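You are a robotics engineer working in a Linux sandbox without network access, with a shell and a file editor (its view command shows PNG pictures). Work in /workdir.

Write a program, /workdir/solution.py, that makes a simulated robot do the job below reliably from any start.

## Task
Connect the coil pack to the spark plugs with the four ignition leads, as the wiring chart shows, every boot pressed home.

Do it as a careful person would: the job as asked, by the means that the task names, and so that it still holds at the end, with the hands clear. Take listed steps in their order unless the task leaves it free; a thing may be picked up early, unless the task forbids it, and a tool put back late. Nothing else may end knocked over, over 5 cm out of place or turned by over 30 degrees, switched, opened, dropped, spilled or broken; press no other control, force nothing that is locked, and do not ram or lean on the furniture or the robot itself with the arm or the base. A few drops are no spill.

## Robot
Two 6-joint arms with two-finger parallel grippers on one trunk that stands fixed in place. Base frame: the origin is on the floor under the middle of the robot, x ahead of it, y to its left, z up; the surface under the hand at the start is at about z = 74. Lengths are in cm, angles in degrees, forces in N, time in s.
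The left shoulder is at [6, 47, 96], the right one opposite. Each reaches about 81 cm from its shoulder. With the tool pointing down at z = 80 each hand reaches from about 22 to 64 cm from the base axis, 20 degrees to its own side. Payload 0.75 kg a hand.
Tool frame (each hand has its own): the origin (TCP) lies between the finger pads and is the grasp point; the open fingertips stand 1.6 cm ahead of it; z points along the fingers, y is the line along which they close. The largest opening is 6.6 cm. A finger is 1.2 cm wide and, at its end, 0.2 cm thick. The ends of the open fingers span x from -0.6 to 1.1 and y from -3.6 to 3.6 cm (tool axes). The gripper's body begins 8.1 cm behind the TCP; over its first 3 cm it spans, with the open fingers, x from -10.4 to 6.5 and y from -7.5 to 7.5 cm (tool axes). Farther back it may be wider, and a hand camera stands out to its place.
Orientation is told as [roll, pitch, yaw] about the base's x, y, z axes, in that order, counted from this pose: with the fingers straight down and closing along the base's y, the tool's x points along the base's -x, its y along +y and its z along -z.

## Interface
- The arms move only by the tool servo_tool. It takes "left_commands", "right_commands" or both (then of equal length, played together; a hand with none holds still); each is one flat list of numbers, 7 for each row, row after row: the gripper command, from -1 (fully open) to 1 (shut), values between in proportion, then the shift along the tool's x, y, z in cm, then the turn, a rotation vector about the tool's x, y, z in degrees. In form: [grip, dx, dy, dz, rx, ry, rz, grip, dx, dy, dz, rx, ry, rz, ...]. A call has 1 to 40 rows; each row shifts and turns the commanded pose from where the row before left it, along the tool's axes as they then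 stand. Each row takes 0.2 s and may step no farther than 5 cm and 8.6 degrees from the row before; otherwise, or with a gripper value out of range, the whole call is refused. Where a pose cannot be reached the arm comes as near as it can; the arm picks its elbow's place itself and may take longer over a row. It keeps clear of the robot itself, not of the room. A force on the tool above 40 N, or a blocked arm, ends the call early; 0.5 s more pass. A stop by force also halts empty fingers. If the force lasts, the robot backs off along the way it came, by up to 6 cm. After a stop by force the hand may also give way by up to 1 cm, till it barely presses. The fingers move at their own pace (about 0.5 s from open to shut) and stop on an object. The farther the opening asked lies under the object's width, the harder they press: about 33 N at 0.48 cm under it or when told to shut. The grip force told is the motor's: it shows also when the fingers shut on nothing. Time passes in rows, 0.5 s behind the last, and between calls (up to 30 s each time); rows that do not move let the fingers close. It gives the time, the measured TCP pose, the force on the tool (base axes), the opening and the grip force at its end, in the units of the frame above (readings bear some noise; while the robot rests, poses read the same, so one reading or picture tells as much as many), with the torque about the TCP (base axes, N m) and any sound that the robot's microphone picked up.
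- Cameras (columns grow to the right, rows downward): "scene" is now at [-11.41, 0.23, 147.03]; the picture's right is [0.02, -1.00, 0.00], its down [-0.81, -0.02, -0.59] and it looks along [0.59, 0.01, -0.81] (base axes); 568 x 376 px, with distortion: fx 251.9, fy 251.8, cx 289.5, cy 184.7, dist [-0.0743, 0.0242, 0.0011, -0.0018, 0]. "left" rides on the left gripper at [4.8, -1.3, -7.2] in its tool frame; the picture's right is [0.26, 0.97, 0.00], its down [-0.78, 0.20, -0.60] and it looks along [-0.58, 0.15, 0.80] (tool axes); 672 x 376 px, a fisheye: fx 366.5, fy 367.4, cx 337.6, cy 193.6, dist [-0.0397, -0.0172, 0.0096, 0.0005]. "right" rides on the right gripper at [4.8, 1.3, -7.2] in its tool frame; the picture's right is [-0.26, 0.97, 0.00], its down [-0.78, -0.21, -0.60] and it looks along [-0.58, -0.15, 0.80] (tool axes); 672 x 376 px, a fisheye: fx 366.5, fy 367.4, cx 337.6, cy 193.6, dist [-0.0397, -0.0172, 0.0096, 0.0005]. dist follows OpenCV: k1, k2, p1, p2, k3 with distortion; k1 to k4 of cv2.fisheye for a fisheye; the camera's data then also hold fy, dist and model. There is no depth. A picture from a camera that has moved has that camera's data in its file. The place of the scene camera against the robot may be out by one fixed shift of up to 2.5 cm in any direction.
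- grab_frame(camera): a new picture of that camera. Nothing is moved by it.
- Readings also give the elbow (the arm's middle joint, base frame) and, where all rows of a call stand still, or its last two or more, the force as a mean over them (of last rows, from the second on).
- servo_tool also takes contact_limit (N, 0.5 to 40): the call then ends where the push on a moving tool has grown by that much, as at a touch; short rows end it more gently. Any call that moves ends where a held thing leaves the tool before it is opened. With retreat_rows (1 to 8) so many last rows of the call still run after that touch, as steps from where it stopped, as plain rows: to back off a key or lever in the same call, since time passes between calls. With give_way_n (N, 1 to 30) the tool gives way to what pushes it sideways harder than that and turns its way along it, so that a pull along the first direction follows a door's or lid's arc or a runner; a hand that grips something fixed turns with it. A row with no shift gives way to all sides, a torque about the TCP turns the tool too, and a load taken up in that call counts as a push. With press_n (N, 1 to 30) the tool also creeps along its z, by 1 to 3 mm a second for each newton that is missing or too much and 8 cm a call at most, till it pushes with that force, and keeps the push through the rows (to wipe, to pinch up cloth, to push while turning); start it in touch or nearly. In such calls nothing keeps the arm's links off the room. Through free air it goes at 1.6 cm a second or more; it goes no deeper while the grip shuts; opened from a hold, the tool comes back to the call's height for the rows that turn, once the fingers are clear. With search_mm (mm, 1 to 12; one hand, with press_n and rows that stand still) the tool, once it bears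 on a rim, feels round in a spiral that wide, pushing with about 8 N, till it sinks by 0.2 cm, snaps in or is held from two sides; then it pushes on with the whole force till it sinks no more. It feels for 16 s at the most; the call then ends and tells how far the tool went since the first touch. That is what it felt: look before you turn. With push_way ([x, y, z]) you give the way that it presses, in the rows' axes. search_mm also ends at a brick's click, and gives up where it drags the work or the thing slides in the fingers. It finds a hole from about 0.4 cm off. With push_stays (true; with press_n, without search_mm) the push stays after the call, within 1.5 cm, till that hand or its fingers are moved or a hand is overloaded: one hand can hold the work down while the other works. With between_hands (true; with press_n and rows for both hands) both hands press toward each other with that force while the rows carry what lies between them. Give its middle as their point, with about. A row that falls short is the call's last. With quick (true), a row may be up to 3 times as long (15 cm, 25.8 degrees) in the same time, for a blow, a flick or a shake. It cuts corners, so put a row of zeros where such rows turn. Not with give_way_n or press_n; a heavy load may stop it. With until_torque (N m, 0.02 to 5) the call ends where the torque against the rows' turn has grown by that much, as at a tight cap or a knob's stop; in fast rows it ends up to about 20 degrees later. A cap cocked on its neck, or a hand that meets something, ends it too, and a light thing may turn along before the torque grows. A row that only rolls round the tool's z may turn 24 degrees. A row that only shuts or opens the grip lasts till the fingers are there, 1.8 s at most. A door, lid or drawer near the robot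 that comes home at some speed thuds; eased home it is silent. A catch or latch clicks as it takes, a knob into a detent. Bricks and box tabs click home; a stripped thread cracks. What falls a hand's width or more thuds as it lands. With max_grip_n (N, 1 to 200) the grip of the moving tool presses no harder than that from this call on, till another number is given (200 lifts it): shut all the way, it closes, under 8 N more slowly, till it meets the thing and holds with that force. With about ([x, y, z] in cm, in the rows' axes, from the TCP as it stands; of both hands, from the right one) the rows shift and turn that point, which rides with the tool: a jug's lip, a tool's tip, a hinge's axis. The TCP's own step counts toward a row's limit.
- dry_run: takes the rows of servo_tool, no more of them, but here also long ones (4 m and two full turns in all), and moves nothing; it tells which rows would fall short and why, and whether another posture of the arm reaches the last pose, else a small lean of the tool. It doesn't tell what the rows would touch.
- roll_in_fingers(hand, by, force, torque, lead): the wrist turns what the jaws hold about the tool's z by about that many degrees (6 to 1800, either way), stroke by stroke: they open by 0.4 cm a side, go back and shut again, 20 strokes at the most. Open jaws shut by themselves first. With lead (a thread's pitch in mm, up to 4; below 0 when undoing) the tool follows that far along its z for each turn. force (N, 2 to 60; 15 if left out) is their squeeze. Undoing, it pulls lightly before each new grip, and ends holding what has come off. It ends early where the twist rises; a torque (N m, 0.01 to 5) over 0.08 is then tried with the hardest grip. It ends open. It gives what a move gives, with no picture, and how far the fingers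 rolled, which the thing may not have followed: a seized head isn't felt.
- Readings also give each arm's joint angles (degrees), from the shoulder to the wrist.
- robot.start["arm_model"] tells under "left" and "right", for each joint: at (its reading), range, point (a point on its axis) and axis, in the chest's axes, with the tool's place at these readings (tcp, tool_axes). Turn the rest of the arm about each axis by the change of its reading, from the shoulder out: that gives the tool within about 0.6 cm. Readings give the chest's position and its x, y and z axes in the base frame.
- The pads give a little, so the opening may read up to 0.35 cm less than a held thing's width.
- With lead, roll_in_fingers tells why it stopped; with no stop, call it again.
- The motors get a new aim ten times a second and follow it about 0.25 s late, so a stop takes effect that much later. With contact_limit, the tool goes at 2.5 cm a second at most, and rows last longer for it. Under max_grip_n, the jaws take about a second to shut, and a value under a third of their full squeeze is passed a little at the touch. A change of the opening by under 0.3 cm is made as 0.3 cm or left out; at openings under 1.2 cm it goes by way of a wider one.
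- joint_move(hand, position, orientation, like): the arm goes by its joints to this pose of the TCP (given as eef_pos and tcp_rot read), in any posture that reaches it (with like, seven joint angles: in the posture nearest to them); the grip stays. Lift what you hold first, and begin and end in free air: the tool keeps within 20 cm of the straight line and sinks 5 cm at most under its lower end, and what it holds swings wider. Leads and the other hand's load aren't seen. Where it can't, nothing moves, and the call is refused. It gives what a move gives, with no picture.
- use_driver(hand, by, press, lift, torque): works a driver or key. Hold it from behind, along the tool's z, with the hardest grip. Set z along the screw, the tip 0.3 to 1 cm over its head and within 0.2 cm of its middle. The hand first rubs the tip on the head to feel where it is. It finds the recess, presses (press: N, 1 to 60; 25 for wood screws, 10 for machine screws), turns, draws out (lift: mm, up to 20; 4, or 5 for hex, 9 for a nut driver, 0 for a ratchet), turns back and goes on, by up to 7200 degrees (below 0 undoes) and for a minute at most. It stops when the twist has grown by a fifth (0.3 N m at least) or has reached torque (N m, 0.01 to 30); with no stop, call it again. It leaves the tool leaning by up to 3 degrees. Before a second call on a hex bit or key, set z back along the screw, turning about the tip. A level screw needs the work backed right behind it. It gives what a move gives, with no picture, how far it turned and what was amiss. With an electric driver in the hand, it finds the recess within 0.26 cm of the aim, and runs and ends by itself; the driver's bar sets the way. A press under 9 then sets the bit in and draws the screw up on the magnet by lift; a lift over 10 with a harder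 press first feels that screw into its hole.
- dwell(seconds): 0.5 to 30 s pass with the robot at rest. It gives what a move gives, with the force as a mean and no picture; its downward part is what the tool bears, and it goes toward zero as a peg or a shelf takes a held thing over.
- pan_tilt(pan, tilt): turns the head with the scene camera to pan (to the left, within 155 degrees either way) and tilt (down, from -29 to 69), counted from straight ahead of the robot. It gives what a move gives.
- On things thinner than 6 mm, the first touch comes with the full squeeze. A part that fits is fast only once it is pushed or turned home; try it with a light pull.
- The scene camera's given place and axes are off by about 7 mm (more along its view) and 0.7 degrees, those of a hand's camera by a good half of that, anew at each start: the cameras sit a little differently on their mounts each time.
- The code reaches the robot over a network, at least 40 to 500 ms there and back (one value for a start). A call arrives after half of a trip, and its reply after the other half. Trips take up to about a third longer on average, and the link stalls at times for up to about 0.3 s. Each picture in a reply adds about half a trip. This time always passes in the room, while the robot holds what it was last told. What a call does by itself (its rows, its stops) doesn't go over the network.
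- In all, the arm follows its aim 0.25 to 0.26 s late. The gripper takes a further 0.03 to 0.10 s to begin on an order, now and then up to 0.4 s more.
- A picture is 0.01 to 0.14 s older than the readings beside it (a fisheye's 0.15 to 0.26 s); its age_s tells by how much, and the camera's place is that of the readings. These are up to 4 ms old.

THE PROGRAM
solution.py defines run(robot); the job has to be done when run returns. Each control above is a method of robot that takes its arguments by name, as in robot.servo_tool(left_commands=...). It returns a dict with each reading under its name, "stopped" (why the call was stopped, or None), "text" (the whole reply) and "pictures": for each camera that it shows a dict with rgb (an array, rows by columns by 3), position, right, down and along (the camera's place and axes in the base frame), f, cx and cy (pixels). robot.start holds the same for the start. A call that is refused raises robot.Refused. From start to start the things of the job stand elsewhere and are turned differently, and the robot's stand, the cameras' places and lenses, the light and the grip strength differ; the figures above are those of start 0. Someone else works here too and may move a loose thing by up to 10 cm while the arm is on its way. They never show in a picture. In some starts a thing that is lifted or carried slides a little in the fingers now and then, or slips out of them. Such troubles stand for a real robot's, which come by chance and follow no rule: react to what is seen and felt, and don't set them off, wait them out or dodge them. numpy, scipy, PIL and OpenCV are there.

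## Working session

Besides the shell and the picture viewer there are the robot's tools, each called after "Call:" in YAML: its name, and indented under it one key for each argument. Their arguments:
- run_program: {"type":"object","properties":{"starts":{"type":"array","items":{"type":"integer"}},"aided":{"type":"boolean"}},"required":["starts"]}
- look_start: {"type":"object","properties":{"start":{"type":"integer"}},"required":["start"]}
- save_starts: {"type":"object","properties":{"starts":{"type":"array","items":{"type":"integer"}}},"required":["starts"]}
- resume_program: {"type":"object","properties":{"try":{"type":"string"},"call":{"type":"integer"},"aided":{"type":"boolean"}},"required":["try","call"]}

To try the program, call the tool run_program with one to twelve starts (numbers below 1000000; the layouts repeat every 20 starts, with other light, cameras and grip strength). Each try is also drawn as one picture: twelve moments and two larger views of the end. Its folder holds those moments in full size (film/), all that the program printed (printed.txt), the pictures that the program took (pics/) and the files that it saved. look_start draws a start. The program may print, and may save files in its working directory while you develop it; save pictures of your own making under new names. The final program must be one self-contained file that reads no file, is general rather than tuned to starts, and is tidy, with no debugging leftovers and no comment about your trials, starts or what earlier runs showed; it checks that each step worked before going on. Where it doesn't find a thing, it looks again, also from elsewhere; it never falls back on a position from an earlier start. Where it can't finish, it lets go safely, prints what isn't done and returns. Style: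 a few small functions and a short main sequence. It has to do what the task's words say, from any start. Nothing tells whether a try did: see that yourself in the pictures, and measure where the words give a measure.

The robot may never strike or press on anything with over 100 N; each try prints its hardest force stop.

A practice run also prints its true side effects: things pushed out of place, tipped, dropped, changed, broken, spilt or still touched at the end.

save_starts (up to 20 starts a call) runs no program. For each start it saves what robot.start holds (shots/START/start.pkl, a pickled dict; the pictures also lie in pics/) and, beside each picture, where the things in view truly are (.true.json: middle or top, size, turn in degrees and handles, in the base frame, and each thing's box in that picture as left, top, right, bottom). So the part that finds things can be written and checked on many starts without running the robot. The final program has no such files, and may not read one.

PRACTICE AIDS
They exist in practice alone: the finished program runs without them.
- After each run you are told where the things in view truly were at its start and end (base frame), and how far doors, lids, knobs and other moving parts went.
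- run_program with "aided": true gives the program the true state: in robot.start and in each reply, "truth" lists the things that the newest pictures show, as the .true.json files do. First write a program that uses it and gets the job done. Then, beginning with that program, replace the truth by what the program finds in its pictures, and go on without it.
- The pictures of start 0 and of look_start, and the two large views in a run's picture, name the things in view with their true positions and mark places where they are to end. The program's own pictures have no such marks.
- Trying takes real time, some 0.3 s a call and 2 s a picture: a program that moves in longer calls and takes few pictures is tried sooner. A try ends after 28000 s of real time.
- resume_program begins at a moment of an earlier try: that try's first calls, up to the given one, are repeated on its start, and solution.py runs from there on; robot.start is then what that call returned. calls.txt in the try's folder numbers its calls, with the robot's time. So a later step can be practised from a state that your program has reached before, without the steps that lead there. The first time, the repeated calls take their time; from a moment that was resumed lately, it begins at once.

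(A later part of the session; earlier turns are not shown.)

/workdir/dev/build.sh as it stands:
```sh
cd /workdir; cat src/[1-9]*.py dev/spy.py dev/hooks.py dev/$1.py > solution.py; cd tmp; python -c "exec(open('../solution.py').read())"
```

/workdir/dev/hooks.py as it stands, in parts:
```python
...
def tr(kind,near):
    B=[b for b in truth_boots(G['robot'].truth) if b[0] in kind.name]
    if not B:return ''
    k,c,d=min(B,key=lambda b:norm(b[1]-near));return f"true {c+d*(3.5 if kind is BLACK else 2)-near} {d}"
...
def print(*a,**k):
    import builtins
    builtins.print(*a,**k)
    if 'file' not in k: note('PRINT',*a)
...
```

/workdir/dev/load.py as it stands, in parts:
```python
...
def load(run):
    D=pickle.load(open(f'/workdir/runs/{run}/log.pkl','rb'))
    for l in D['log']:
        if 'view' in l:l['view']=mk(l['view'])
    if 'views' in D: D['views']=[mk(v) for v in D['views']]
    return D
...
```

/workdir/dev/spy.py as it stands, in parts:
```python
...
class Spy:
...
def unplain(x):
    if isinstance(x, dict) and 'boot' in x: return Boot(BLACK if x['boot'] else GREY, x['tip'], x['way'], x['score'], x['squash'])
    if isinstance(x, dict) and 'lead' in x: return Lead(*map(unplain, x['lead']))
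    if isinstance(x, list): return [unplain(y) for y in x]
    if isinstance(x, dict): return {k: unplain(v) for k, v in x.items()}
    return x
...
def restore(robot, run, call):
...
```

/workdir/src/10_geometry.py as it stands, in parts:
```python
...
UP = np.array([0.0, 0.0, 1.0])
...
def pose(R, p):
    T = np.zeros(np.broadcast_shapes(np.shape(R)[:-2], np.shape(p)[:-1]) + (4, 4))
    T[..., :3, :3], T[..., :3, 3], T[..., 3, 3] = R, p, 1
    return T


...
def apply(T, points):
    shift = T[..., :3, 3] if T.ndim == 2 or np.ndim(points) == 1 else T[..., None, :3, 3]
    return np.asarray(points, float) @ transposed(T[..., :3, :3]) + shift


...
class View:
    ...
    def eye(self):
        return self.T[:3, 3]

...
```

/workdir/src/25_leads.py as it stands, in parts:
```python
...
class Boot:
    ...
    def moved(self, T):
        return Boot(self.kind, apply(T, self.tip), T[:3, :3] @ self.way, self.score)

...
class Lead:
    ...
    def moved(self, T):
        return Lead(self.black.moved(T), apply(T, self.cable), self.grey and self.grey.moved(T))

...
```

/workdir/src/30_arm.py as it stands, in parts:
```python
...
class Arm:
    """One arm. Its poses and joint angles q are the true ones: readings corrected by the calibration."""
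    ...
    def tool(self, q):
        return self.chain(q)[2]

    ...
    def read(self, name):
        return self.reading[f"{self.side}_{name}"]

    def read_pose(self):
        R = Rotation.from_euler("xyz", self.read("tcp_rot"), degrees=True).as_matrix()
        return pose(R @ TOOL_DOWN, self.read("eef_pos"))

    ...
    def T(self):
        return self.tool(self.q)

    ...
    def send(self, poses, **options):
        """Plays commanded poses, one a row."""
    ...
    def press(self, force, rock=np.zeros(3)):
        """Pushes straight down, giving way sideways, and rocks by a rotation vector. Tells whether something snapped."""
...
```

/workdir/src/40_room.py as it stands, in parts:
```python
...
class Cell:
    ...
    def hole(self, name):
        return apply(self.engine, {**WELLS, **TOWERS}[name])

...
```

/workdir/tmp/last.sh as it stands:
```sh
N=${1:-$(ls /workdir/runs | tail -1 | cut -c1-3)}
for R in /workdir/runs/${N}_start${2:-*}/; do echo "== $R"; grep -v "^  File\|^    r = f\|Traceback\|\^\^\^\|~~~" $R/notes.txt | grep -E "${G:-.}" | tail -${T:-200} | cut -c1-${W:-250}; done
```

View /workdir/tmp/b.png

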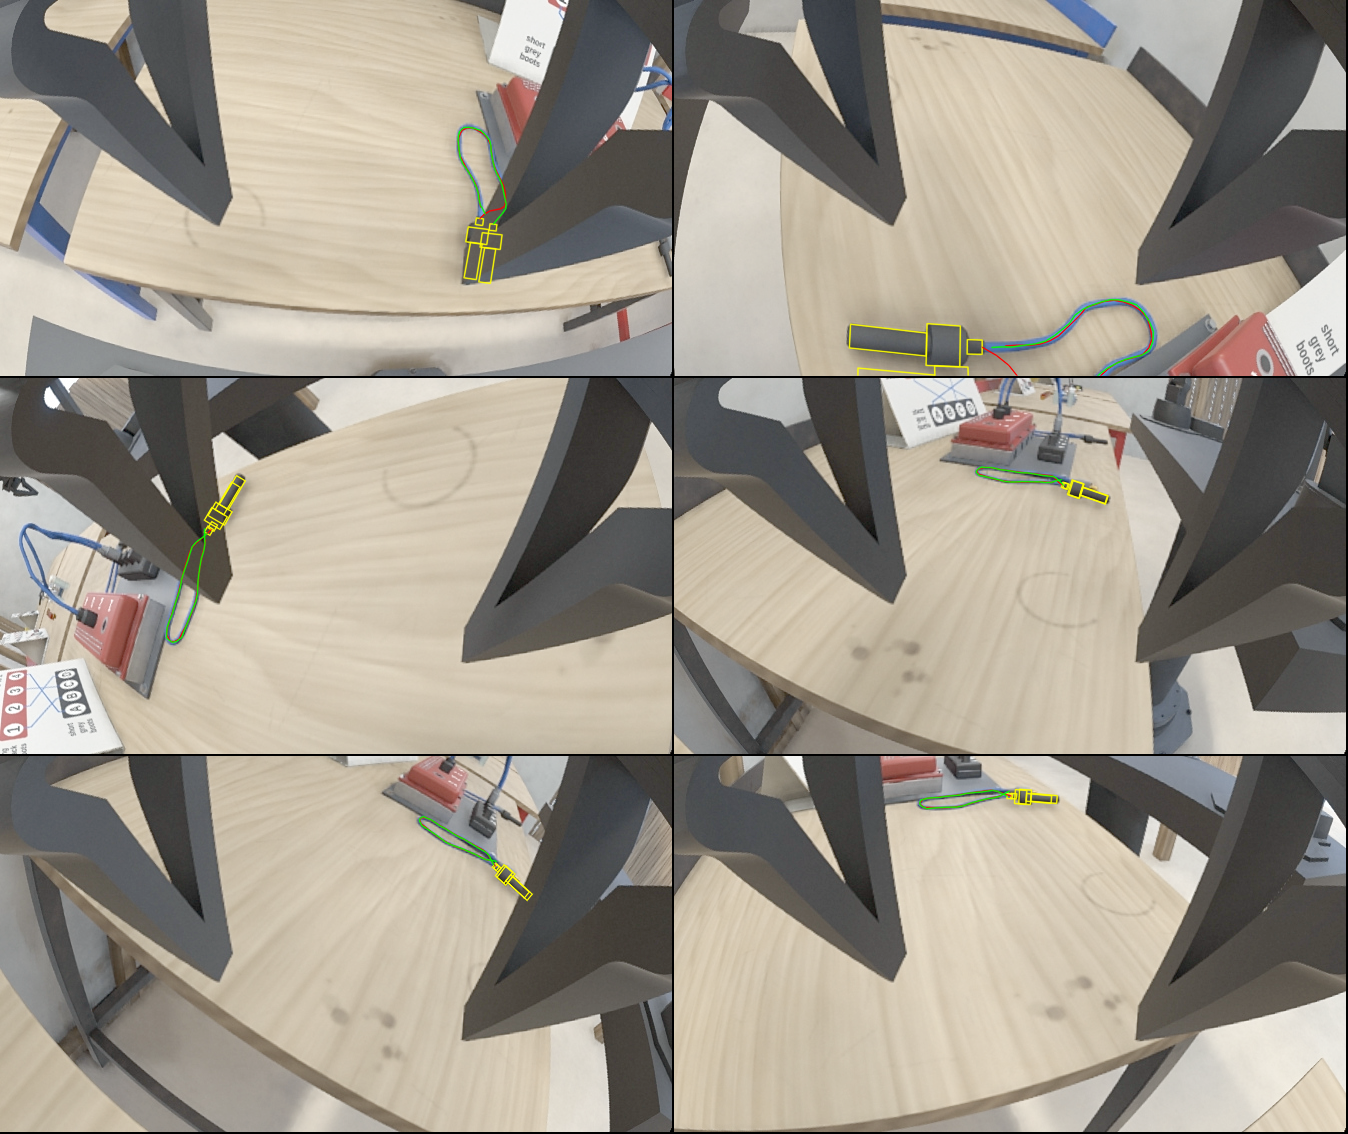

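View /workdir/tmp/a.png

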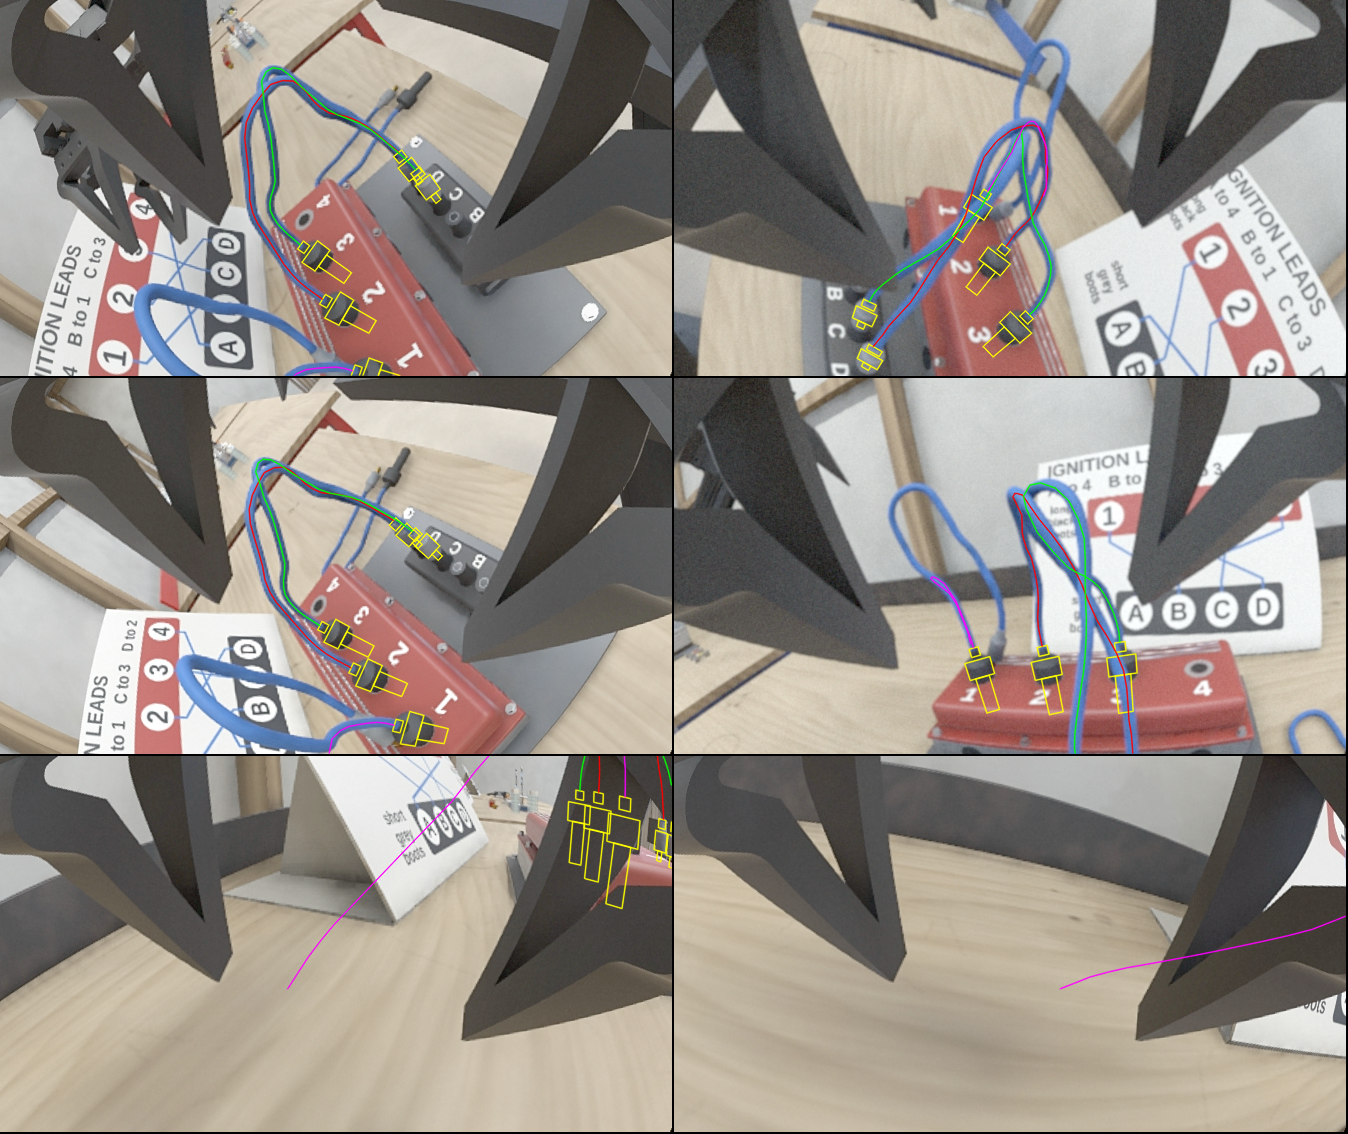

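```bash
cd /workdir; G="STEP|PRINT|stopped|took|entered|pressed|inspected|survey|route|again|END" W=210 T=400 sh tmp/last.sh 025 2;  G="STEP|PRINT|stopped|took|entered|pressed|inspected|survey|route|again|END|measured" W=210 T=400 sh tmp/last.sh 025 3
```

```text
== /workdir/runs/025_start2/
#58 t104 c7 STEP 2 D []
#76 t140 c18  survey 8 [black [35.  27.8 75.2] [-0.94 -0.33  0.  ] s0.83 ->  grey [39.8 24.4 74.6] [-0.95 -0.32 -0.02] s0.57 n37 top75] False
#76 t140 c18  survey 8 [black [31.3 19.1 75.2] [-0.91  0.41 -0.  ] s0.78 ->  grey [32.4 13.5 74.7] [-0.91  0.42 -0.02] s0.45 n37 top75] False
#79 t152 c18  again 9 [-0.18 -0.04 -0.16] [-0.    0.    0.01] 1.05
#87 t160 c18  took [-0.26 -0.07 -0.06] w 1.64 29.8
#88 t162 c18   route left 31 clear [3.3  8.76 3.65] ease 22 strain 0.0 top 92 roll -0.0 0.3
#115 t200 c20  entered True [ 0.04 -0.08 -1.99] [ 0.    0.01 -1.  ] [-4.5, 8.8, 8.3] true [-0.14 -0.4  -2.  ] [-0.02  0.01 -1.  ]
#118 t211 c20  pressed black 25 [ 0.29 -0.24 -4.89] [ 0.05 -0.02 -1.  ] [1.6, -2.2, 22.4] true [-0.08 -0.43 -4.8 ] [-0.  0. -1.]
#141 t263 c27  inspected 2 18 [black [48.1 -6.1 76.8] [ 0.01 -0.   -1.  ] s0.41 ->  grey [47.4 -9.7 81.5] [ 0.06  0.03 -1.  ] s0.53 n37 top102]
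#141 t263 c27 STEP 2 D ['2']
#144 t270 c27  again 19 [-0.01  0.06 -0.05] [-0.03 -0.01 -0.  ] 0.76
#149 t276 c27  took [0.04 0.14 0.03] w 1.54 29.4
#150 t277 c28   route right 12 clear [2.19 5.34 2.43] ease 14 strain 0.0 top 88 roll 0.0 0.1
#169 t301 c30  entered True [ 0.03  0.01 -0.9 ] [ 0.   -0.01 -1.  ] [-4.4, -6.1, 12.3] true [-0.16 -0.33 -0.86] [-0.  0. -1.]
#170 t304 c30  pressed  grey 14 [ 0.16  0.01 -1.39] [ 0.02  0.01 -1.  ] [-1.2, -2.6, 13.0] true [-0.21 -0.28 -1.26] [-0.02  0.02 -1.  ]
#196 t352 c37 STEP 3 C ['2', 'D']
#214 t392 c49  survey 35 [black [ 29.8 -35.   75.2] [-0.95 -0.33  0.  ] s1.06 ->  grey [ 34.7 -38.2  74.7] [-0.95 -0.32 -0.01] s0.78 n37 top75] False
#214 t392 c49  survey 35 [black [ 35.  -47.   75.2] [-0.98 -0.21 -0.01] s0.92 ->  grey [ 39.3 -51.   74.8] [-0.98 -0.2   0.01] s0.69 n37 top75] False
#217 t408 c50  again 36 [-0.09 -0.04 -0.08] [-0.    0.    0.04] 1.02
#228 t418 c50  took [-0.06  0.   -0.05] w 1.66 30.4
#229 t421 c50   route right 29 clear [ 2.93 10.77  3.65] ease 16 strain 0.0 top 92 roll 0.0 0.6
#251 t455 c52  entered True [-0.03  0.1  -2.04] [-0.01  0.   -1.  ] [-1.9, -0.3, 9.5] true [-0.12 -0.49 -2.  ] [ 0.01 -0.02 -1.  ]
#254 t465 c52  pressed black 25 [-0.02  0.21 -4.88] [-0.    0.02 -1.  ] [-7.7, -5.2, 26.2] true [-0.14 -0.43 -4.8 ] [ 0. -0. -1.]
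#278 t523 c61  inspected 3 45 [black [ 48.2 -13.1  76.8] [ 0.01  0.   -1.  ] s0.50 ->  grey [ 51.5 -10.9  81.5] [-0.03  0.01 -1.  ] s0.67 n37 top102]
#278 t523 c61 STEP 3 C ['2', '3', 'D']
#281 t528 c62  again 46 [-0.08  0.05 -0.1 ] [ 0.01 -0.02 -0.  ] 0.79
#287 t535 c62  took [-0.05  0.08 -0.17] w 1.06 29.9
#288 t536 c63   route right 65 clear [1.58 3.97 1.6 ] ease 7 strain 0.0 top 105 roll -0.0 0.4
#315 t577 c64  entered True [ 0.04 -0.1  -0.83] [ 0.01 -0.01 -1.  ] [-0.4, 0.0, 10.1] true [-0.15 -0.3  -0.86] [-0.01  0.01 -1.  ]
#316 t580 c64  pressed  grey 14 [ 0.07 -0.1  -1.37] [ 0.01 -0.01 -1.  ] [-3.6, -7.0, 16.5] true [-0.13 -0.33 -1.36] [-0.  0. -1.]
#333 t617 c72 STEP 1 B ['2', '3', 'C', 'D']
#351 t648 c84  survey 59 [black [31.3 19.2 75.2] [-0.91  0.41 -0.  ] s0.90 ->  grey [32.5 13.4 74.7] [-0.91  0.42 -0.02] s0.49 n37 top75] False
#354 t662 c85  again 60 [-0.15  0.04 -0.2 ] [-0. -0.  0.] 0.99
#365 t672 c85  took [-0.19  0.26 -0.23] w 1.66 29.4
#366 t675 c85   route left 42 clear [ 4.59 10.84  2.78] ease 24 strain 0.0 top 93 roll -0.7 0.0
#392 t717 c87  entered True [ 0.   -0.04 -1.98] [-0. -0. -1.] [-7.9, 6.9, 10.1] true [-0.03 -0.27 -2.  ] [-0.    0.02 -1.  ]
#395 t728 c87  pressed black 25 [ 0.46 -0.65 -4.91] [ 0.08 -0.09 -0.99] [0.8, -3.4, 25.4] true [-0.03 -0.37 -4.8 ] [-0.    0.02 -1.  ]
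#418 t780 c101  inspected 1 69 [black [48.   0.9 76.7] [ 0.01 -0.   -1.  ] s0.53 ->  grey [46.1 -1.  81.6] [ 0.2  -0.04 -0.98] s0.51 n37 top101]
#418 t780 c101 STEP 1 B ['1', '2', '3', 'C', 'D']
#421 t787 c102  again 70 [-0.02  0.01 -0.12] [-0.03 -0.01 -0.01] 0.90
#433 t798 c102  took [-0.16  0.04 -0.66] w 1.04 30.2
#434 t799 c102   route left 61 clear [1.13 3.37 1.62] ease 3 strain 0.0 top 89 roll -0.1 0.0
#459 t838 c104  entered True [ 0.01 -0.07 -0.88] [-0.01 -0.01 -1.  ] [-3.3, 5.6, 10.2] true [-0.06 -0.32 -0.76] [ 0.02  0.01 -1.  ]
#461 t845 c104  pressed  grey 20 [ 0.02 -0.18 -1.51] [ 0.   -0.05 -1.  ] [-2.1, 4.8, 20.7] true [-0.06 -0.32 -1.36] [ 0.02  0.01 -1.  ]
#497 t918 c121 STEP 4 A ['1', '2', '3', 'B', 'C', 'D']
#515 t950 c133  survey 89 [black [ 29.9 -35.3  75.2] [-0.93 -0.38  0.01] s1.05 ->  grey [ 35.  -38.6  74.8] [-0.93 -0.38  0.  ] s0.72 n37 top75] False
#518 t968 c133  again 90 [-0.1   0.02 -0.12] [-0.    0.    0.02] 0.92
#527 t977 c133  took [-0.02  0.02  0.09] w 1.66 30.7
#528 t979 c134   route right 36 clear [ 4.41 12.17  3.65] ease 27 strain 0.0 top 92 roll 0.0 0.6
#551 t1020 c136  entered True [ 0.02  0.08 -2.57] [ 0.    0.01 -1.  ] [-1.9, 0.9, 7.6] true [-0.23 -0.48 -2.5 ] [-0.01 -0.01 -1.  ]
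#553 t1027 c136  pressed black 20 [ 0.21  0.3  -4.85] [ 0.02  0.04 -1.  ] [-3.4, -1.6, 20.0] true [-0.2  -0.43 -4.8 ] [-0. -0. -1.]
#585 t1099 c153  inspected 4 102 [black [ 48.2 -20.1  76.8] [ 0.01  0.   -1.  ] s0.45 ->  grey [ 51.9 -21.3  81.5] [-0.    0.04 -1.  ] s0.61 n37 top102]
#585 t1099 c153 STEP 4 A ['1', '2', '3', '4', 'B', 'C', 'D']
#588 t1105 c154  again 103 [-0.06 -0.03 -0.02] [ 0.   -0.02 -0.  ] 0.84
#601 t1117 c154  took [-0.06 -0.03 -0.1 ] w 1.52 30.2
#602 t1118 c155   route right 67 clear [1.84 5.88 1.32] ease 12 strain 10.4 top 103 roll 0.0 0.8
#643 t1171 c160  entered True [ 0.03 -0.03 -0.79] [ 0.01 -0.   -1.  ] [-0.9, 6.9, 9.9] true [-0.07 -0.29 -0.76] [-0.    0.02 -1.  ]
#649 t1192 c160    call servo_tool {'press_n': 30, 'give_way_n': 1} {'stopped': 'stopped in row 14 (right hand): the force on the tool passed its limit at 40 N (the readings are from after the stop); the comman
#650 t1193 c160 PRINT Setback: the right arm was stopped (stopped in row 14 (right hand): the force on the tool passed its limit at 40 N (the readings are from after the stop); the commanded pose is now the mea
#688 t1294 c179  inspected 4 121 [black [ 48.2 -20.1  76.9] [ 0.   -0.01 -1.  ] s0.34 -> None n37 top100]
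#688 t1294 c179 STEP 4 A ['1', '2', '3', '4', 'B', 'C', 'D']
#688 t1294 c180 PRINT Setback: the short grey boot is not in sight
#719 t1365 c197  inspected 4 130 [black [ 48.2 -20.1  76.8] [ 0. -0. -1.] s0.50 ->  grey [ 49.4 -20.8  81.8] [-0.77  0.24 -0.59] s0.39 n37 top100]
#719 t1365 c197 STEP 4 A ['1', '2', '3', '4', 'B', 'C', 'D']
#722 t1370 c198  again 131 [-0.13 -0.03 -0.05] [-0.01 -0.01  0.01] 0.74
#727 t1375 c198  took [-0.08  0.1  -0.11] w 1.56 29.9
#728 t1376 c199   route right 51 clear [ 3.1   3.42 -0.66] ease 28 strain 3.6 top 95 roll -0.5 0.6
#755 t1413 c200  entered True [ 0.03  0.06 -0.83] [ 0.01 -0.01 -1.  ] [-2.9, -6.0, 10.0] true [-0.1  -0.34 -0.76] [-0.02 -0.01 -1.  ]
#756 t1417 c200  pressed  grey 14 [ 0.04  0.07 -1.43] [ 0.01  0.01 -1.  ] [-2.2, -3.8, 15.7] true [-0.1  -0.34 -1.36] [-0.02 -0.01 -1.  ]
#791 t1490 c218   route left 17 clear [ 3.59  5.34 -1.48] ease 4 strain 0.0 top 88 roll -0.3 0.1
#804 t1520 c221 END ['1', '2', '3', '4', 'A', 'B', 'C', 'D']
== /workdir/runs/025_start3/
#58 t113 c8 STEP 2 D []
#76 t158 c16  survey 8 [black [27.5 29.5 75.1] [-0.99 -0.13 -0.  ] s0.95 ->  grey [31.5 25.2 74.5] [-0.99 -0.12  0.  ] s0.47 n37 top75] False
#76 t158 c16  survey 8 [black [36.6 50.7 75.2] [-0.82  0.57  0.  ] s0.76 ->  grey [36.6 44.8 74.9] [-0.83  0.55  0.01] s0.54 n37 top75] False
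#79 t171 c17  again 9 [ 0.11  0.01 -0.17] [-0.01 -0.01  0.04] 1.02
#87 t179 c17  took [ 0.18 -0.03  0.04] w 1.6 33.2
#88 t182 c17   route left 44 clear [4.5  9.47 3.65] ease 17 strain 0.0 top 94 roll -0.0 0.7
#99 t203 c18  measured 12 [-0.06  0.01  0.25] [-0.01  0.01  0.01] 0.65 at [-0.24  0.09  1.64] [ 0.    0.02 -1.  ] true [-0.6   0.64  1.7 ] [-0.02  0.01 -1.  ]
#117 t221 c18  entered True [-0.11  0.08 -1.63] [ 0.  0. -1.] [-0.2, -0.6, 7.9] true [-0.6   0.71 -1.6 ] [-0.04  0.03 -1.  ]
#120 t232 c18  pressed black 25 [ 0.5  -0.37 -4.9 ] [ 0.06 -0.05 -1.  ] [-3.0, 3.6, 30.1] true [-0.35  0.51 -4.8 ] [-0.  0. -1.]
#143 t277 c25  inspected 2 18 [black [48.4  8.  76.8] [ 0.   -0.01 -1.  ] s0.48 ->  grey [47.2  4.4 81.5] [ 0.07  0.01 -1.  ] s0.49 n37 top102]
#143 t277 c25 STEP 2 D ['2']
#146 t284 c26  again 19 [ 0.02  0.02 -0.14] [-0.04 -0.01 -0.  ] 0.83
#156 t294 c26  took [ 0.    0.19 -0.13] w 1.56 33.4
#157 t296 c26   route right 18 clear [1.37 4.53 2.44] ease 16 strain 0.0 top 90 roll -0.1 -0.0
#167 t311 c27  measured 22 [ 0.03 -0.17 -0.08] [-0.01 -0.08  0.01] 0.56 at [-0.2  -0.43  1.77] [ 0.   -0.09 -1.  ] true [-0.46  0.31  1.94] [-0.04  0.05 -1.  ]
#180 t325 c28  entered True [ 0.02 -0.08 -0.86] [-0.  0. -1.] [-3.1, 0.0, 10.9] true [-0.31  0.36 -0.66] [-0.02  0.03 -1.  ]
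#184 t339 c28  pressed  grey 30 [ 0.24  0.1  -1.63] [ 0.08  0.06 -1.  ] [0.7, -4.0, 36.8] true [-0.32  0.45 -1.36] [-0.02  0.03 -1.  ]
#201 t378 c32 STEP 3 C ['2', 'D']
#219 t407 c43  survey 32 [black [ 33.3 -31.3  75.1] [-0.9   0.43  0.  ] s0.91 ->  grey [ 34.3 -37.   74.7] [-0.9   0.44 -0.01] s0.63 n37 top75] False
#222 t421 c44  again 33 [-0.26  0.02 -0.14] [0.   0.   0.03] 0.99
#227 t427 c44  took [-0.19  0.02 -0.02] w 1.6 32.8
#228 t430 c44   route right 33 clear [ 3.18 10.88  3.65] ease 21 strain 0.0 top 92 roll 0.0 0.6
#238 t453 c46  measured 36 [-0.2  -0.08  0.1 ] [ 0. -0. -0.] 0.71 at [-0.18 -0.25  1.5 ] [-0.01 -0.02 -1.  ] true [-0.42  0.29  1.6 ] [-0.01 -0.03 -1.  ]
#254 t469 c46  entered True [-0.03  0.08 -2.34] [-0.01  0.01 -1.  ] [-1.4, 0.1, 8.0] true [-0.3   0.45 -2.3 ] [-0.   -0.02 -1.  ]
#258 t484 c46  pressed black 30 [ 0.2   0.66 -5.02] [ 0.03  0.1  -0.99] [-8.2, -6.3, 36.8] true [-0.29  0.51 -4.8 ] [-0. -0. -1.]
#281 t534 c56  inspected 3 42 [black [48.3  1.  76.8] [ 0.01 -0.   -1.  ] s0.45 ->  grey [52.   1.  81.5] [-0.04  0.03 -1.  ] s0.59 n37 top102]
#281 t534 c56 STEP 3 C ['2', '3', 'D']
#284 t540 c57  again 43 [-0.1   0.07 -0.19] [-0.01 -0.02 -0.  ] 0.86
#295 t551 c57  took [-0.09 -0.01 -0.21] w 1.04 32.8
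#296 t552 c57   route right 54 clear [1.1  3.45 1.9 ] ease 14 strain 0.0 top 89 roll -0.5 0.3
#307 t577 c59  measured 46 [-0.    0.01 -0.02] [-0.    0.01  0.01] 0.61 at [ 0.04 -0.4   1.73] [-0. -0. -1.] true [-0.36 -3.16 -1.26] [-0.03  0.02 -1.  ]
#321 t592 c59  entered True [ 0.11 -0.06 -0.92] [ 0.01 -0.   -1.  ] [-0.5, -3.2, 10.4] true [-0.34  0.41 -0.76] [-0.02  0.   -1.  ]
#322 t595 c59  pressed  grey 14 [ 0.09 -0.04 -1.52] [ 0.01 -0.   -1.  ] [-5.5, -15.2, 17.7] true [-0.34  0.41 -1.36] [-0.02  0.   -1.  ]
#348 t656 c71 STEP 1 B ['2', '3', 'C', 'D']
#367 t696 c78  survey 59 [black [27.4 29.6 75.1] [-0.99 -0.12 -0.01] s0.91 ->  grey [31.4 25.1 74.6] [-0.99 -0.13 -0.01] s0.54 n37 top75] False
#370 t706 c79  again 60 [0.04 0.01 0.01] [ 0.    0.   -0.02] 0.91
#374 t711 c79  took [ 0.17  0.12 -0.05] w 1.6 33.3
#375 t714 c79   route left 45 clear [ 4.58 11.97  3.65] ease 30 strain 0.0 top 92 roll -0.7 0.0
#386 t743 c81  measured 63 [ 0.13 -0.16 -0.06] [ 0.01 -0.01 -0.02] 0.77 at [-0.35  0.23  1.81] [-0.02  0.02 -1.  ] true [-0.65  0.83  1.8 ] [-0.01  0.03 -1.  ]
#403 t760 c81  entered True [-0.04  0.04 -0.83] [-0.01 -0.   -1.  ] [-2.2, -2.0, 6.0] true [-0.45  0.73 -0.9 ] [-0.01  0.03 -1.  ]
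#407 t774 c81    call servo_tool {'press_n': 30, 'give_way_n': 1} {'stopped': 'stopped in row 14 (left hand): the force on the tool passed its limit at 42 N (the readings are from after the stop); the commanded
#408 t775 c81 PRINT Setback: the left arm was stopped (stopped in row 14 (left hand): the force on the tool passed its limit at 42 N (the readings are from after the stop); the commanded pose is now the measure
#412 t783 c81    call servo_tool {} {'stopped': 'stopped in row 3 (left hand): the force on the tool passed its limit at 48 N (the readings are from after the stop); the commanded pose is now the measured one'}
#437 t843 c93  inspected 1 69 [black [48.4 15.  76.8] [ 0.   -0.01 -1.  ] s0.40 -> None n37 top88]
#437 t843 c93 STEP 1 B ['1', '2', '3', 'C', 'D']
#437 t843 c93 PRINT Setback: the short grey boot is not in sight
#451 t869 c104   route left 32 clear [10.97 15.22  0.6 ] ease 10 strain 0.0 top 106 roll -0.5 0.7
#460 t913 c107  inspected 1 75 [black [48.4 15.  76.8] [ 0.01 -0.   -1.  ] s0.53 -> None n37 top103]
#460 t913 c107 STEP 1 B ['1', '2', '3', 'C', 'D']
#460 t913 c107 PRINT Setback: the short grey boot is not in sight
#491 t985 c123  inspected 1 84 [black [48.4 15.  76.8] [ 0.01 -0.01 -1.  ] s0.46 ->  grey [45.2 13.3 81.5] [ 0.08  0.01 -1.  ] s0.65 n37 top102]
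#491 t985 c123 STEP 1 B ['1', '2', '3', 'C', 'D']
#494 t992 c124  again 85 [ 0.02 -0.01  0.03] [-0.02 -0.02 -0.  ] 0.92
#503 t1001 c124  took [-0.02 -0.12  0.13] w 1.0 33.0
#504 t1002 c125   route left 70 clear [2.42 5.67 1.89] ease 13 strain 0.0 top 88 roll -0.5 -0.0
#515 t1033 c127  measured 88 [-0.05 -0.15  0.24] [ 0.   -0.01 -0.01] 0.66 at [-0.06  0.16  1.86] [-0.02  0.01 -1.  ] true [-0.4  -3.32 -1.26] [-0.03 -0.01 -1.  ]
#533 t1050 c127  entered True [-0.08 -0.12 -0.85] [ 0. -0. -1.] [-2.2, -0.5, 9.8] true [-0.3   0.42 -0.76] [ 0.02  0.01 -1.  ]
#534 t1054 c127  pressed  grey 14 [ 0.02 -0.19 -1.45] [ 0.   -0.01 -1.  ] [-4.0, 4.0, 17.2] true [-0.33  0.4  -1.36] [ 0.  0. -1.]
#551 t1100 c137 STEP 4 A ['1', '2', '3', 'B', 'C', 'D']
#569 t1134 c144  survey 98 [black [ 27.4 -17.6  75.3] [-1.   -0.04 -0.01] s0.90 ->  grey [ 31.2 -23.5  74.9] [-0.99 -0.11 -0.01] s0.55 n37 top75] False
#572 t1148 c145  again 99 [-0.15 -0.01 -0.25] [ 0.   -0.01  0.03] 0.98
#580 t1156 c145  took [-0.11  0.06 -0.01] w 1.6 33.6
#581 t1158 c145   route right 38 clear [4.07 9.97 3.65] ease 19 strain 0.0 top 92 roll -0.0 0.7
#592 t1187 c147  measured 102 [-0.17 -0.17  0.01] [ 0.03 -0.02 -0.04] 0.64 at [-0.09 -0.16  1.77] [ 0.03 -0.06 -1.  ] true [-0.28  0.47  1.81] [ 0.01 -0.07 -1.  ]
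#607 t1202 c147  entered True [-0.03  0.06 -1.91] [-0.01  0.01 -1.  ] [-8.1, -5.0, 9.4] true [-0.12  0.45 -1.9 ] [ 0.   -0.02 -1.  ]
#610 t1213 c147  pressed black 25 [-0.06  0.36 -4.9 ] [ 0.01  0.06 -1.  ] [-1.1, -0.9, 23.2] true [-0.23  0.51 -4.8 ] [ 0. -0. -1.]
#633 t1270 c164  inspected 4 108 [black [48.2 -6.  76.9] [ 0.01  0.01 -1.  ] s0.39 ->  grey [52.1 -4.3 81.5] [-0.03  0.06 -1.  ] s0.59 n37 top102]
#633 t1270 c164 STEP 4 A ['1', '2', '3', '4', 'B', 'C', 'D']
#636 t1275 c165  again 109 [-0.18 -0.03 -0.2 ] [-0.01 -0.03 -0.  ] 0.81
#645 t1285 c165  took [-0.17 -0.04 -0.09] w 1.56 32.8
#646 t1286 c165   route right 56 clear [1.67 5.36 0.6 ] ease 13 strain 1.2 top 106 roll 0.0 0.5
#657 t1311 c167  measured 112 [ 0.17  0.15 -0.02] [ 0.05  0.01 -0.07] 0.40 at [-0.17 -0.13  2.04] [-0.09 -0.   -1.  ] true [-0.3  -3.17 -1.36] [ 0.03  0.02 -1.  ]
#680 t1333 c167  entered False [ 0.06  0.01 -0.02] [ 0. -0. -1.] [0.8, -9.5, 9.7] true [-0.4   0.29  0.04] [-0.02 -0.01 -1.  ]
#690 t1342 c169  measured 115 [ 0.05 -0.03 -0.1 ] [-0.03  0.09  0.03] 0.31 at [ 0.26 -0.62  1.28] [ 0.03  0.07 -1.  ] true [-0.3  -3.17 -1.36] [ 0.03  0.02 -1.  ]
#706 t1358 c169  entered False [ 0.03  0.05 -0.18] [ 0.01 -0.   -1.  ] [1.7, -5.7, 9.3] true [-0.46  0.52 -0.15] [-0.1  -0.04 -0.99]
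#716 t1367 c171  measured 118 [ 0.6  -1.12 -2.5 ] [ 0.15  0.04 -0.74] 0.20 at [-1.95 -1.92  2.04] [-0.7  -0.03 -0.71] true [-0.19  0.01  1.25] [-0.11 -0.04 -0.99]
#724 t1375 c172  measured 121 [ 0.1  -0.07 -0.05] [ 0.03 -0.1  -0.04] 0.37 at [ 0.18 -0.62  1.21] [-0.03 -0.12 -0.99] true [-0.3  -3.17 -1.36] [ 0.03  0.02 -1.  ]
#748 t1398 c173  entered False [0.49 0.01 0.06] [ 0.01  0.01 -1.  ] [2.3, 2.6, 8.8] true [0.2  0.39 0.24] [-0.02 -0.01 -1.  ]
#758 t1410 c175  measured 124 [ 0.01 -0.13 -0.15] [ 0.04 -0.41 -0.32] 0.23 at [ 0.38 -0.74  1.25] [-0.25 -0.44 -0.86] true [-0.3  -3.17 -1.36] [ 0.03  0.01 -1.  ]
#758 t1410 c175 PRINT Setback: the short grey boot does not go into its hole
#805 t1538 c197  inspected 4 136 [black [48.2 -6.  76.8] [ 0.01 -0.01 -1.  ] s0.44 -> None n37 top102]
#805 t1538 c197 STEP 4 A ['1', '2', '3', '4', 'B', 'C', 'D']
#805 t1538 c197 PRINT Setback: the short grey boot is not in sight
#836 t1611 c214  inspected 4 145 [black [48.2 -6.  76.8] [ 0.01 -0.01 -1.  ] s0.42 ->  grey [49.4 -2.9 81.6] [-0.51  0.39 -0.77] s0.52 n37 top101]
#836 t1611 c214 STEP 4 A ['1', '2', '3', '4', 'B', 'C', 'D']
#839 t1618 c215  again 146 None
#839 t1618 c215 PRINT Setback: the short grey boot is no longer where it was
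#865 t1689 c230  inspected 4 152 [black [48.3 -6.  76.8] [ 0.01 -0.01 -1.  ] s0.42 ->  grey [49.5 -2.9 81.6] [-0.5   0.38 -0.78] s0.60 n37 top101]
#865 t1689 c230 STEP 4 A ['1', '2', '3', '4', 'B', 'C', 'D']
#868 t1695 c230  again 153 [-0.12  0.12 -0.23] [-0.01  0.    0.01] 0.61
#877 t1704 c230  took [-0.08  0.14  0.03] w 1.52 32.7
#878 t1706 c231   route right 53 clear [1.71 2.8  1.02] ease 4 strain 1.9 top 93 roll -0.4 0.5
#889 t1730 c232  measured 156 [ 0.05  0.16 -0.05] [-0.02  0.    0.02] 0.60 at [-0.5  -0.04  1.39] [ 0.01 -0.01 -1.  ] true [-0.3  -3.17 -1.36] [ 0.03  0.01 -1.  ]
#902 t1743 c232  entered True [ 0.08  0.07 -0.89] [ 0.01 -0.   -1.  ] [-2.2, -5.2, 10.7] true [-0.37  0.4  -0.76] [-0. -0. -1.]
#904 t1750 c232  pressed  grey 20 [ 0.11  0.1  -1.48] [ 0.02 -0.   -1.  ] [0.7, 2.7, 19.9] true [-0.37  0.4  -1.36] [-0. -0. -1.]
#907 t1754 c232    call servo_tool {} {'stopped': 'stopped in row 4 (right hand): the force on the tool passed its limit at 40 N (the readings are from after the stop); the commanded pose is now the measured on
#908 t1754 c232 PRINT Setback: the right arm was stopped (stopped in row 4 (right hand): the force on the tool passed its limit at 40 N (the readings are from after the stop); the commanded pose is now the meas
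#914 t1765 c232    call servo_tool {} {'stopped': 'stopped in row 4 (right hand): the force on the tool passed its limit at 40 N (the readings are from after the stop); the commanded pose is now the measured on
#915 t1766 c232   route right 26 clear [0.26 4.03 0.74] ease 3 strain 0.0 top 104 roll -0.4 0.0
#968 t1889 c254 END ['1', '2', '3', '4', 'A', 'B', 'C', 'D']
```

```bash
cd /workdir; sed -n '/#585/,/#650/p' runs/025_start2/notes.txt | cut -c1-230 | grep -v in_hole; cat tmp/c7.py; sed -n 400,410p runs/025_start3/calls.txt | cut -c1-200; ls runs/025_start3 runs/025_start3/pics | head -30
```

```text
#585 t1099 c153  inspected 4 102 [black [ 48.2 -20.1  76.8] [ 0.01  0.   -1.  ] s0.45 ->  grey [ 51.9 -21.3  81.5] [-0.    0.04 -1.  ] s0.61 n37 top102]
#585 t1099 c153 STEP 4 A ['1', '2', '3', '4', 'B', 'C', 'D']
#585 t1099 c153  plan left inf 
#585 t1099 c154  plan right 0.4 head 112 pitch 35 q[  11.   50.   68.   54.   83. -120.] [0.8 0.  0.6] 0.7
#588 t1105 c154  again 103 [-0.06 -0.03 -0.02] [ 0.   -0.02 -0.  ] 0.84
#601 t1117 c154  took [-0.06 -0.03 -0.1 ] w 1.52 30.2
#602 t1118 c155   route right 67 clear [1.84 5.88 1.32] ease 12 strain 10.4 top 103 roll 0.0 0.8
#605 t1135 c155  carried head -25 pitch 37 q[ 74.  46.  74. -54.  79. 118.] [-0.31 -0.07  1.73] w 1.54
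#613 t1145 c156  measured 106 [ 0.03 -1.33 -0.24] [ 0.02 -0.04 -0.03] 0.18 at [-1.05 -1.19  1.82] [-0.05 -0.03 -1.  ] true [-0.28 -0.36  1.94] [-0.01  0.03 -1.  ]
#621 t1151 c158  measured 109 [-0.03 -0.07 -0.15] [ 0.01 -0.01 -0.02] 0.28 at [-0.32 -0.14  1.95] [-0.03 -0.01 -1.  ] true [ 0.   -3.91 -1.36] [ 0.03  0.01 -1.  ]
#629 t1158 c160  measured 112 [-0.07 -0.06 -0.12] [ 0.02 -0.01 -0.02] 0.36 at [-0.23 -0.19  2.02] [-0.04 -0.01 -1.  ] true [ 0.   -3.91 -1.36] [ 0.03  0.01 -1.  ]
#643 t1171 c160  entered True [ 0.03 -0.03 -0.79] [ 0.01 -0.   -1.  ] [-0.9, 6.9, 9.9] true [-0.07 -0.29 -0.76] [-0.    0.02 -1.  ]
#649 t1192 c160    call servo_tool {'press_n': 30, 'give_way_n': 1} {'stopped': 'stopped in row 14 (right hand): the force on the tool passed its limit at 40 N (the readings are from after the stop); the commanded pose is now the 
#650 t1193 c160 PRINT Setback: the right arm was stopped (stopped in row 14 (right hand): the force on the tool passed its limit at 40 N (the readings are from after the stop); the commanded pose is now the measured one)
exec(open('/workdir/dev/load.py').read())
class R: pass
for run in sys.argv[1:]:
    D=load(run);r=R();r.start=D['start'];arms={s:Arm(r,s) for s in ('left','right')}
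    prev=None
    for s in D['sent']:
        a=arms[s['side']];T=a.tool(s['read'])
        if 'press_n' in s['options']:
            if prev is not None and 'press_n' not in prev['options']:T0=a.tool(prev['read']);print(run,s['side'],s['read'].round())
            d=gap(T0,T)
            print('  ',s['n'],s['options']['press_n'],'rot(tool)',d[:3].round(1),'shift',(T[:3,3]-T0[:3,3]),'F',s['F'],s['w'])
        prev=s
400 756.4 s servo_tool
401 757.2 s servo_tool
402 758.0 s servo_tool
403 759.9 s servo_tool
404 763.5 s servo_tool
405 767.1 s servo_tool
406 770.8 s servo_tool
407 774.1 s servo_tool
408 775.0 s joint_move
409 775.8 s joint_move
410 781.1 s servo_tool
runs/025_start3:
calls.txt
film
film.png
log.pkl
notes.txt
pics
printed.txt
solution.py

runs/025_start3/pics:
000_left.json
000_left.png
000_right.json
000_right.png
000_scene.json
000_scene.png
007_scene.json
007_scene.png
010_left.json
010_left.png
014_left.json
014_left.png
018_left.json
018_left.png
021_left.json
021_left.png
026_left.json
026_left.png
030_left.json
```

```bash
cd /workdir; export OMP_NUM_THREADS=1; cat > tmp/k.py <<'E'
exec(open('/workdir/dev/load.py').read())
class R: pass
X=[];Y=[]
for run in ('025_start1','025_start2','025_start3','025_start8'):
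    D=pickle.load(open(f'/workdir/runs/{run}/log.pkl','rb'));r=R();r.start=D['start'];A={s:Arm(r,s) for s in('left','right')}
    rows=[]
    for s in D['sent']:
        a=A[s['side']];q=s['read'];J=(a.tool(q+1e-2*np.eye(6))[:,:3,3]-a.tool(q)[:3,3])/np.radians(1e-2)/100
        if s['options'].get('press_n',0)>=14: rows.append((s['n'],s['options']['press_n'],s['F'],J@s['F'],s['read']))
    print(run)
    if run=='025_start3':
        for n,p,F,t,q in rows:print(n,p,F,t,q.round(1))
E
python tmp/k.py
```

```text
025_start1
025_start2
025_start3
118 14 [-5.7, 5.6, 15.7] [-0.27 -7.98 -2.91 -0.35  2.06  0.  ] [  49.    32.1  108.2 -128.6   30.3  149.4]
119 20 [-4.5, 5.0, 22.5] [ -0.47 -11.93  -5.65  -0.71   3.33   0.  ] [  49.2   33.1  108.5 -132.    33.   153.7]
120 25 [-3.0, 3.6, 30.1] [ -0.43 -16.27  -8.48  -1.07   4.86   0.  ] [  49.3   36.6  108.9 -137.2   37.1  160.3]
181 14 [-2.6, -0.4, 13.9] [ 1.07 -7.1  -3.52 -1.28  0.83  0.  ] [ 72.8  41.1  89.4 -66.7  52.4 120.4]
182 20 [-1.0, 0.8, 20.6] [  0.69 -10.8   -5.88  -2.26   1.26   0.  ] [ 73.1  41.3  90.  -68.5  52.5 122.8]
183 25 [-2.6, -5.9, 30.2] [ -0.54 -14.82  -6.29  -2.64   3.14   0.  ] [ 73.2  41.4  91.  -70.6  52.3 125.8]
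184 30 [0.7, -4.0, 36.8] [ -1.49 -18.56  -8.84  -3.75   3.86   0.  ] [ 73.7  42.3  91.5 -73.5  52.9 129.6]
255 14 [-9.3, -7.5, 14.4] [ 1.19 -7.97 -2.25  0.54  1.43  0.  ] [ 39.5  42.3  79.8  72.5  28.9 -93.2]
256 20 [-7.1, -5.9, 22.2] [  0.83 -13.14  -5.99   1.28   1.34   0.  ] [ 39.3  42.5  80.5  76.2  29.  -96.8]
257 25 [-6.3, -4.6, 28.4] [  1.   -17.16  -8.73   1.82   1.74   0.  ] [  39.1   42.8   81.5   81.5   28.9 -102.7]
258 30 [-8.2, -6.3, 36.8] [  1.16 -21.95 -10.83   2.22   3.17   0.  ] [  38.8   45.2   82.8   91.7   29.4 -114.3]
322 14 [-5.5, -15.2, 17.7] [-1.7  -7.56 -0.49 -0.94  3.7   0.  ] [ 74.8  51.6  68.9 -57.1  64.5 107.4]
404 14 [-7.7, 0.3, 13.4] [ 2.24 -6.08 -1.6   0.02  2.74  0.  ] [  20.    33.8  112.6  116.    52.4 -145.5]
405 20 [-3.7, 2.2, 24.0] [  0.19 -11.76  -5.58   1.4    4.08   0.  ] [  19.8   34.8  112.7  117.7   54.4 -147.3]
406 25 [-2.5, -3.4, 27.8] [  2.22 -13.94  -7.27   1.44   5.23   0.  ] [  19.8   38.   112.8  121.1   56.4 -153.3]
534 14 [-4.0, 4.0, 17.2] [ 0.37 -7.71 -3.07  0.36  2.22  0.  ] [  42.8   27.5  120.8  126.6   31.2 -145.9]
608 14 [-10.1, -7.3, 16.7] [ 0.93 -8.32 -2.07  1.48  3.12  0.  ] [  26.    52.1   64.7   67.1   70.9 -113.4]
609 20 [-1.3, -2.3, 20.1] [ -0.47 -11.17  -5.36   2.85   1.61   0.  ] [  25.8   52.6   64.7   68.2   71.2 -115. ]
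610 25 [-1.1, -0.9, 23.2] [  0.05 -12.95  -6.29   3.4    1.95   0.  ] [  25.6   54.7   65.5   70.2   70.2 -119.3]
903 14 [-6.8, -14.8, 17.1] [-0.42 -8.64 -2.08 -1.18  2.7   0.  ] [ 74.4  59.5  47.  -45.4  63.2  85. ]
904 20 [0.7, 2.7, 19.9] [  0.39 -12.85  -7.35  -2.54  -0.69   0.  ] [ 74.6  60.2  46.8 -46.   63.2  86.2]
025_start8
```

```bash
cd /workdir; cat > dev/press.py <<'E'
RUN,STATE,CALL,NAME,SIDE='025_start3',348,403,'1',0
VAR=0
def wig(arm,force,r,give=1,rock=np.zeros(3),turns=2):
    R,p=arm.aim[:3,:3],arm.aim[:3,3]
    n=8*turns
    offs=[np.zeros(3)]*4+[r*np.array([np.cos(a),np.sin(a),0]) for a in np.arange(n)*np.pi/4]+[np.zeros(3)]*2
    o=dict(give_way_n=give) if give else {}
    arm.send([pose(R,p+d) for d in offs],press_n=force,push_way=(-UP@R).tolist(),**o)
    arm.aim=arm.read_pose()
    return "snap" in str(arm.reading.get("heard"))
def run(robot):
    robot=Spy(robot);cell=restore(robot,RUN,STATE);robot.n=CALL;arm=cell.arms[SIDE];arm.opening=0;arm.aim=arm.read_pose();hole=cell.hole(NAME)
    D=pickle.load(open(f'/workdir/runs/{RUN}/log.pkl','rb'))
    m=[l for l in D['log'] if l['tag']=='measure' and l['n']<=CALL][-1];v=D['views'][m['upto']-3]
    held=unplain(m['boots'])[0].moved(inv(v['tool']))
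    def show(tag): print(tag,apply(arm.T,held.tip)-hole,'grip',apply(arm.T,held.middle)-hole,arm.T[:3,:3]@held.way,arm.read('contact_force'),tr(held.kind,hole))
    show('start')
    try:
        for f in (8,11,14,17,20,23,26,29):
            if VAR==0: s=arm.press(f)
            if VAR==1: s=wig(arm,f,0.4)
            if VAR==2: s=wig(arm,f,0.8)
            show(f'{f} {s}')
            if s:break
    except Trouble as t: print(str(t)[:100]);show('stop')
E
sh dev/build.sh press
```

```text
(no output)
```

Call:
resume_program:
  try: "025_start3"
  call: 403
  aided: true

```text
start 3: the program ran to its end; ended at 775 s after 8 calls; force stops 0; side effects: ht plug is still touched; picture: runs/026_start3/film.png
truly, at the start (base frame, cm): blue ignition lead middle [48.5, 39.7, 74.6]; long black boot middle [38.6, 49.0, 75.3], turned -123.0 degrees; short grey boot middle [37.6, 44.0, 74.8], turned -124.0 degrees; blue ignition lead middle [43.8, 29.7, 74.6]; long black boot middle [30.3, 30.3, 75.3], turned -82.0 degrees; short grey boot middle [32.8, 25.8, 74.8], turned -83.0 degrees; blue ignition lead middle [41.2, -25.6, 74.6]; long black boot middle [31.1, -16.5, 75.3], turned -122.0 degrees; short grey boot middle [30.2, -21.6, 74.8], turned -122.0 degrees; blue ignition lead middle [47.3, -40.3, 74.6]; long black boot middle [36.3, -32.3, 75.3], turned -116.0 degrees; short grey boot middle [36.0, -37.5, 74.8], turned -116.0 degrees; wiring chart middle [71.4, 13.1, 87.3], turned -102.0 degrees
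truly, at the end (base frame, cm): blue ignition lead middle [41.7, 4.3, 92.4]; long black boot middle [48.0, 8.5, 80.2], turned -126.0 degrees; short grey boot middle [35.5, -0.4, 80.9], turned -129.0 degrees; blue ignition lead middle [46.7, 14.4, 94.4]; long black boot middle [48.0, 15.5, 80.6], turned -162.0 degrees; short grey boot middle [44.7, 13.8, 83.5], turned -163.0 degrees; blue ignition lead middle [44.2, -18.9, 74.6]; long black boot middle [30.7, -17.1, 75.3], turned -87.0 degrees; short grey boot middle [33.0, -22.9, 74.9], turned -83.0 degrees; blue ignition lead middle [41.0, 2.5, 92.1]; long black boot middle [48.0, 1.5, 80.2], turned -15.0 degrees; short grey boot middle [35.5, 3.1, 80.9], turned -75.0 degrees; wiring chart middle [71.4, 13.1, 87.3], turned -102.0 degrees
start [-0.03  0.06 -0.84] grip [0.05 0.07 5.31] [-0.01 -0.   -1.  ] [-2.9, -1.1, 4.4] true [-0.45  0.73 -0.9 ] [-0.01  0.03 -1.  ]
8 False [-0.02  0.01 -1.31] grip [0.03 0.07 4.84] [-0.01 -0.01 -1.  ] [-7.5, 1.0, 9.6] true [-0.47  0.78 -1.3 ] [-0.02  0.05 -1.  ]
11 False [ 0.01 -0.06 -1.53] grip [0.04 0.01 4.62] [-0.01 -0.01 -1.  ] [-8.0, 2.4, 12.4] true [-0.45  0.73 -1.5 ] [-0.01  0.03 -1.  ]
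14 False [ 0.03 -0.15 -2.42] grip [ 0.06 -0.07  3.73] [-0.01 -0.01 -1.  ] [-5.9, 0.1, 10.7] true [-0.43  0.57 -2.4 ] [-0.01  0.02 -1.  ]
17 False [ 0.11 -0.35 -2.73] grip [ 0.09 -0.2   3.42] [ 0.   -0.03 -1.  ] [-5.4, 4.1, 17.0] true [-0.43  0.57 -2.7 ] [-0.01  0.02 -1.  ]
20 False [ 0.15 -0.42 -2.74] grip [ 0.08 -0.2   3.41] [ 0.01 -0.03 -1.  ] [-4.1, 1.1, 19.8] true [-0.43  0.57 -2.7 ] [-0.01  0.02 -1.  ]
23 False [ 0.23 -0.49 -2.76] grip [ 0.08 -0.2   3.38] [ 0.02 -0.05 -1.  ] [-4.8, 2.2, 24.7] true [-0.43  0.57 -2.8 ] [-0.01  0.02 -1.  ]
26 False [ 0.33 -0.58 -2.79] grip [ 0.11 -0.22  3.34] [ 0.04 -0.06 -1.  ] [-8.3, 1.7, 28.4] true [-0.43  0.57 -2.8 ] [-0.01  0.02 -1.  ]
29 False [ 0.24 -0.45 -4.4 ] grip [ 0.01 -0.12  1.74] [ 0.04 -0.05 -1.  ] [-4.8, -3.4, 26.4] true [-0.43  0.57 -4.4 ] [-0.01  0.02 -1.  ]
```

```bash
cd /workdir; sed -i 's/^VAR=0/VAR=1/; s/for f in (8,11,14,17,20,23,26,29)/for f in (11,14,17,20,22,24,26,28,28,30)/' dev/press.py; sh dev/build.sh press
```

```text
(no output)
```

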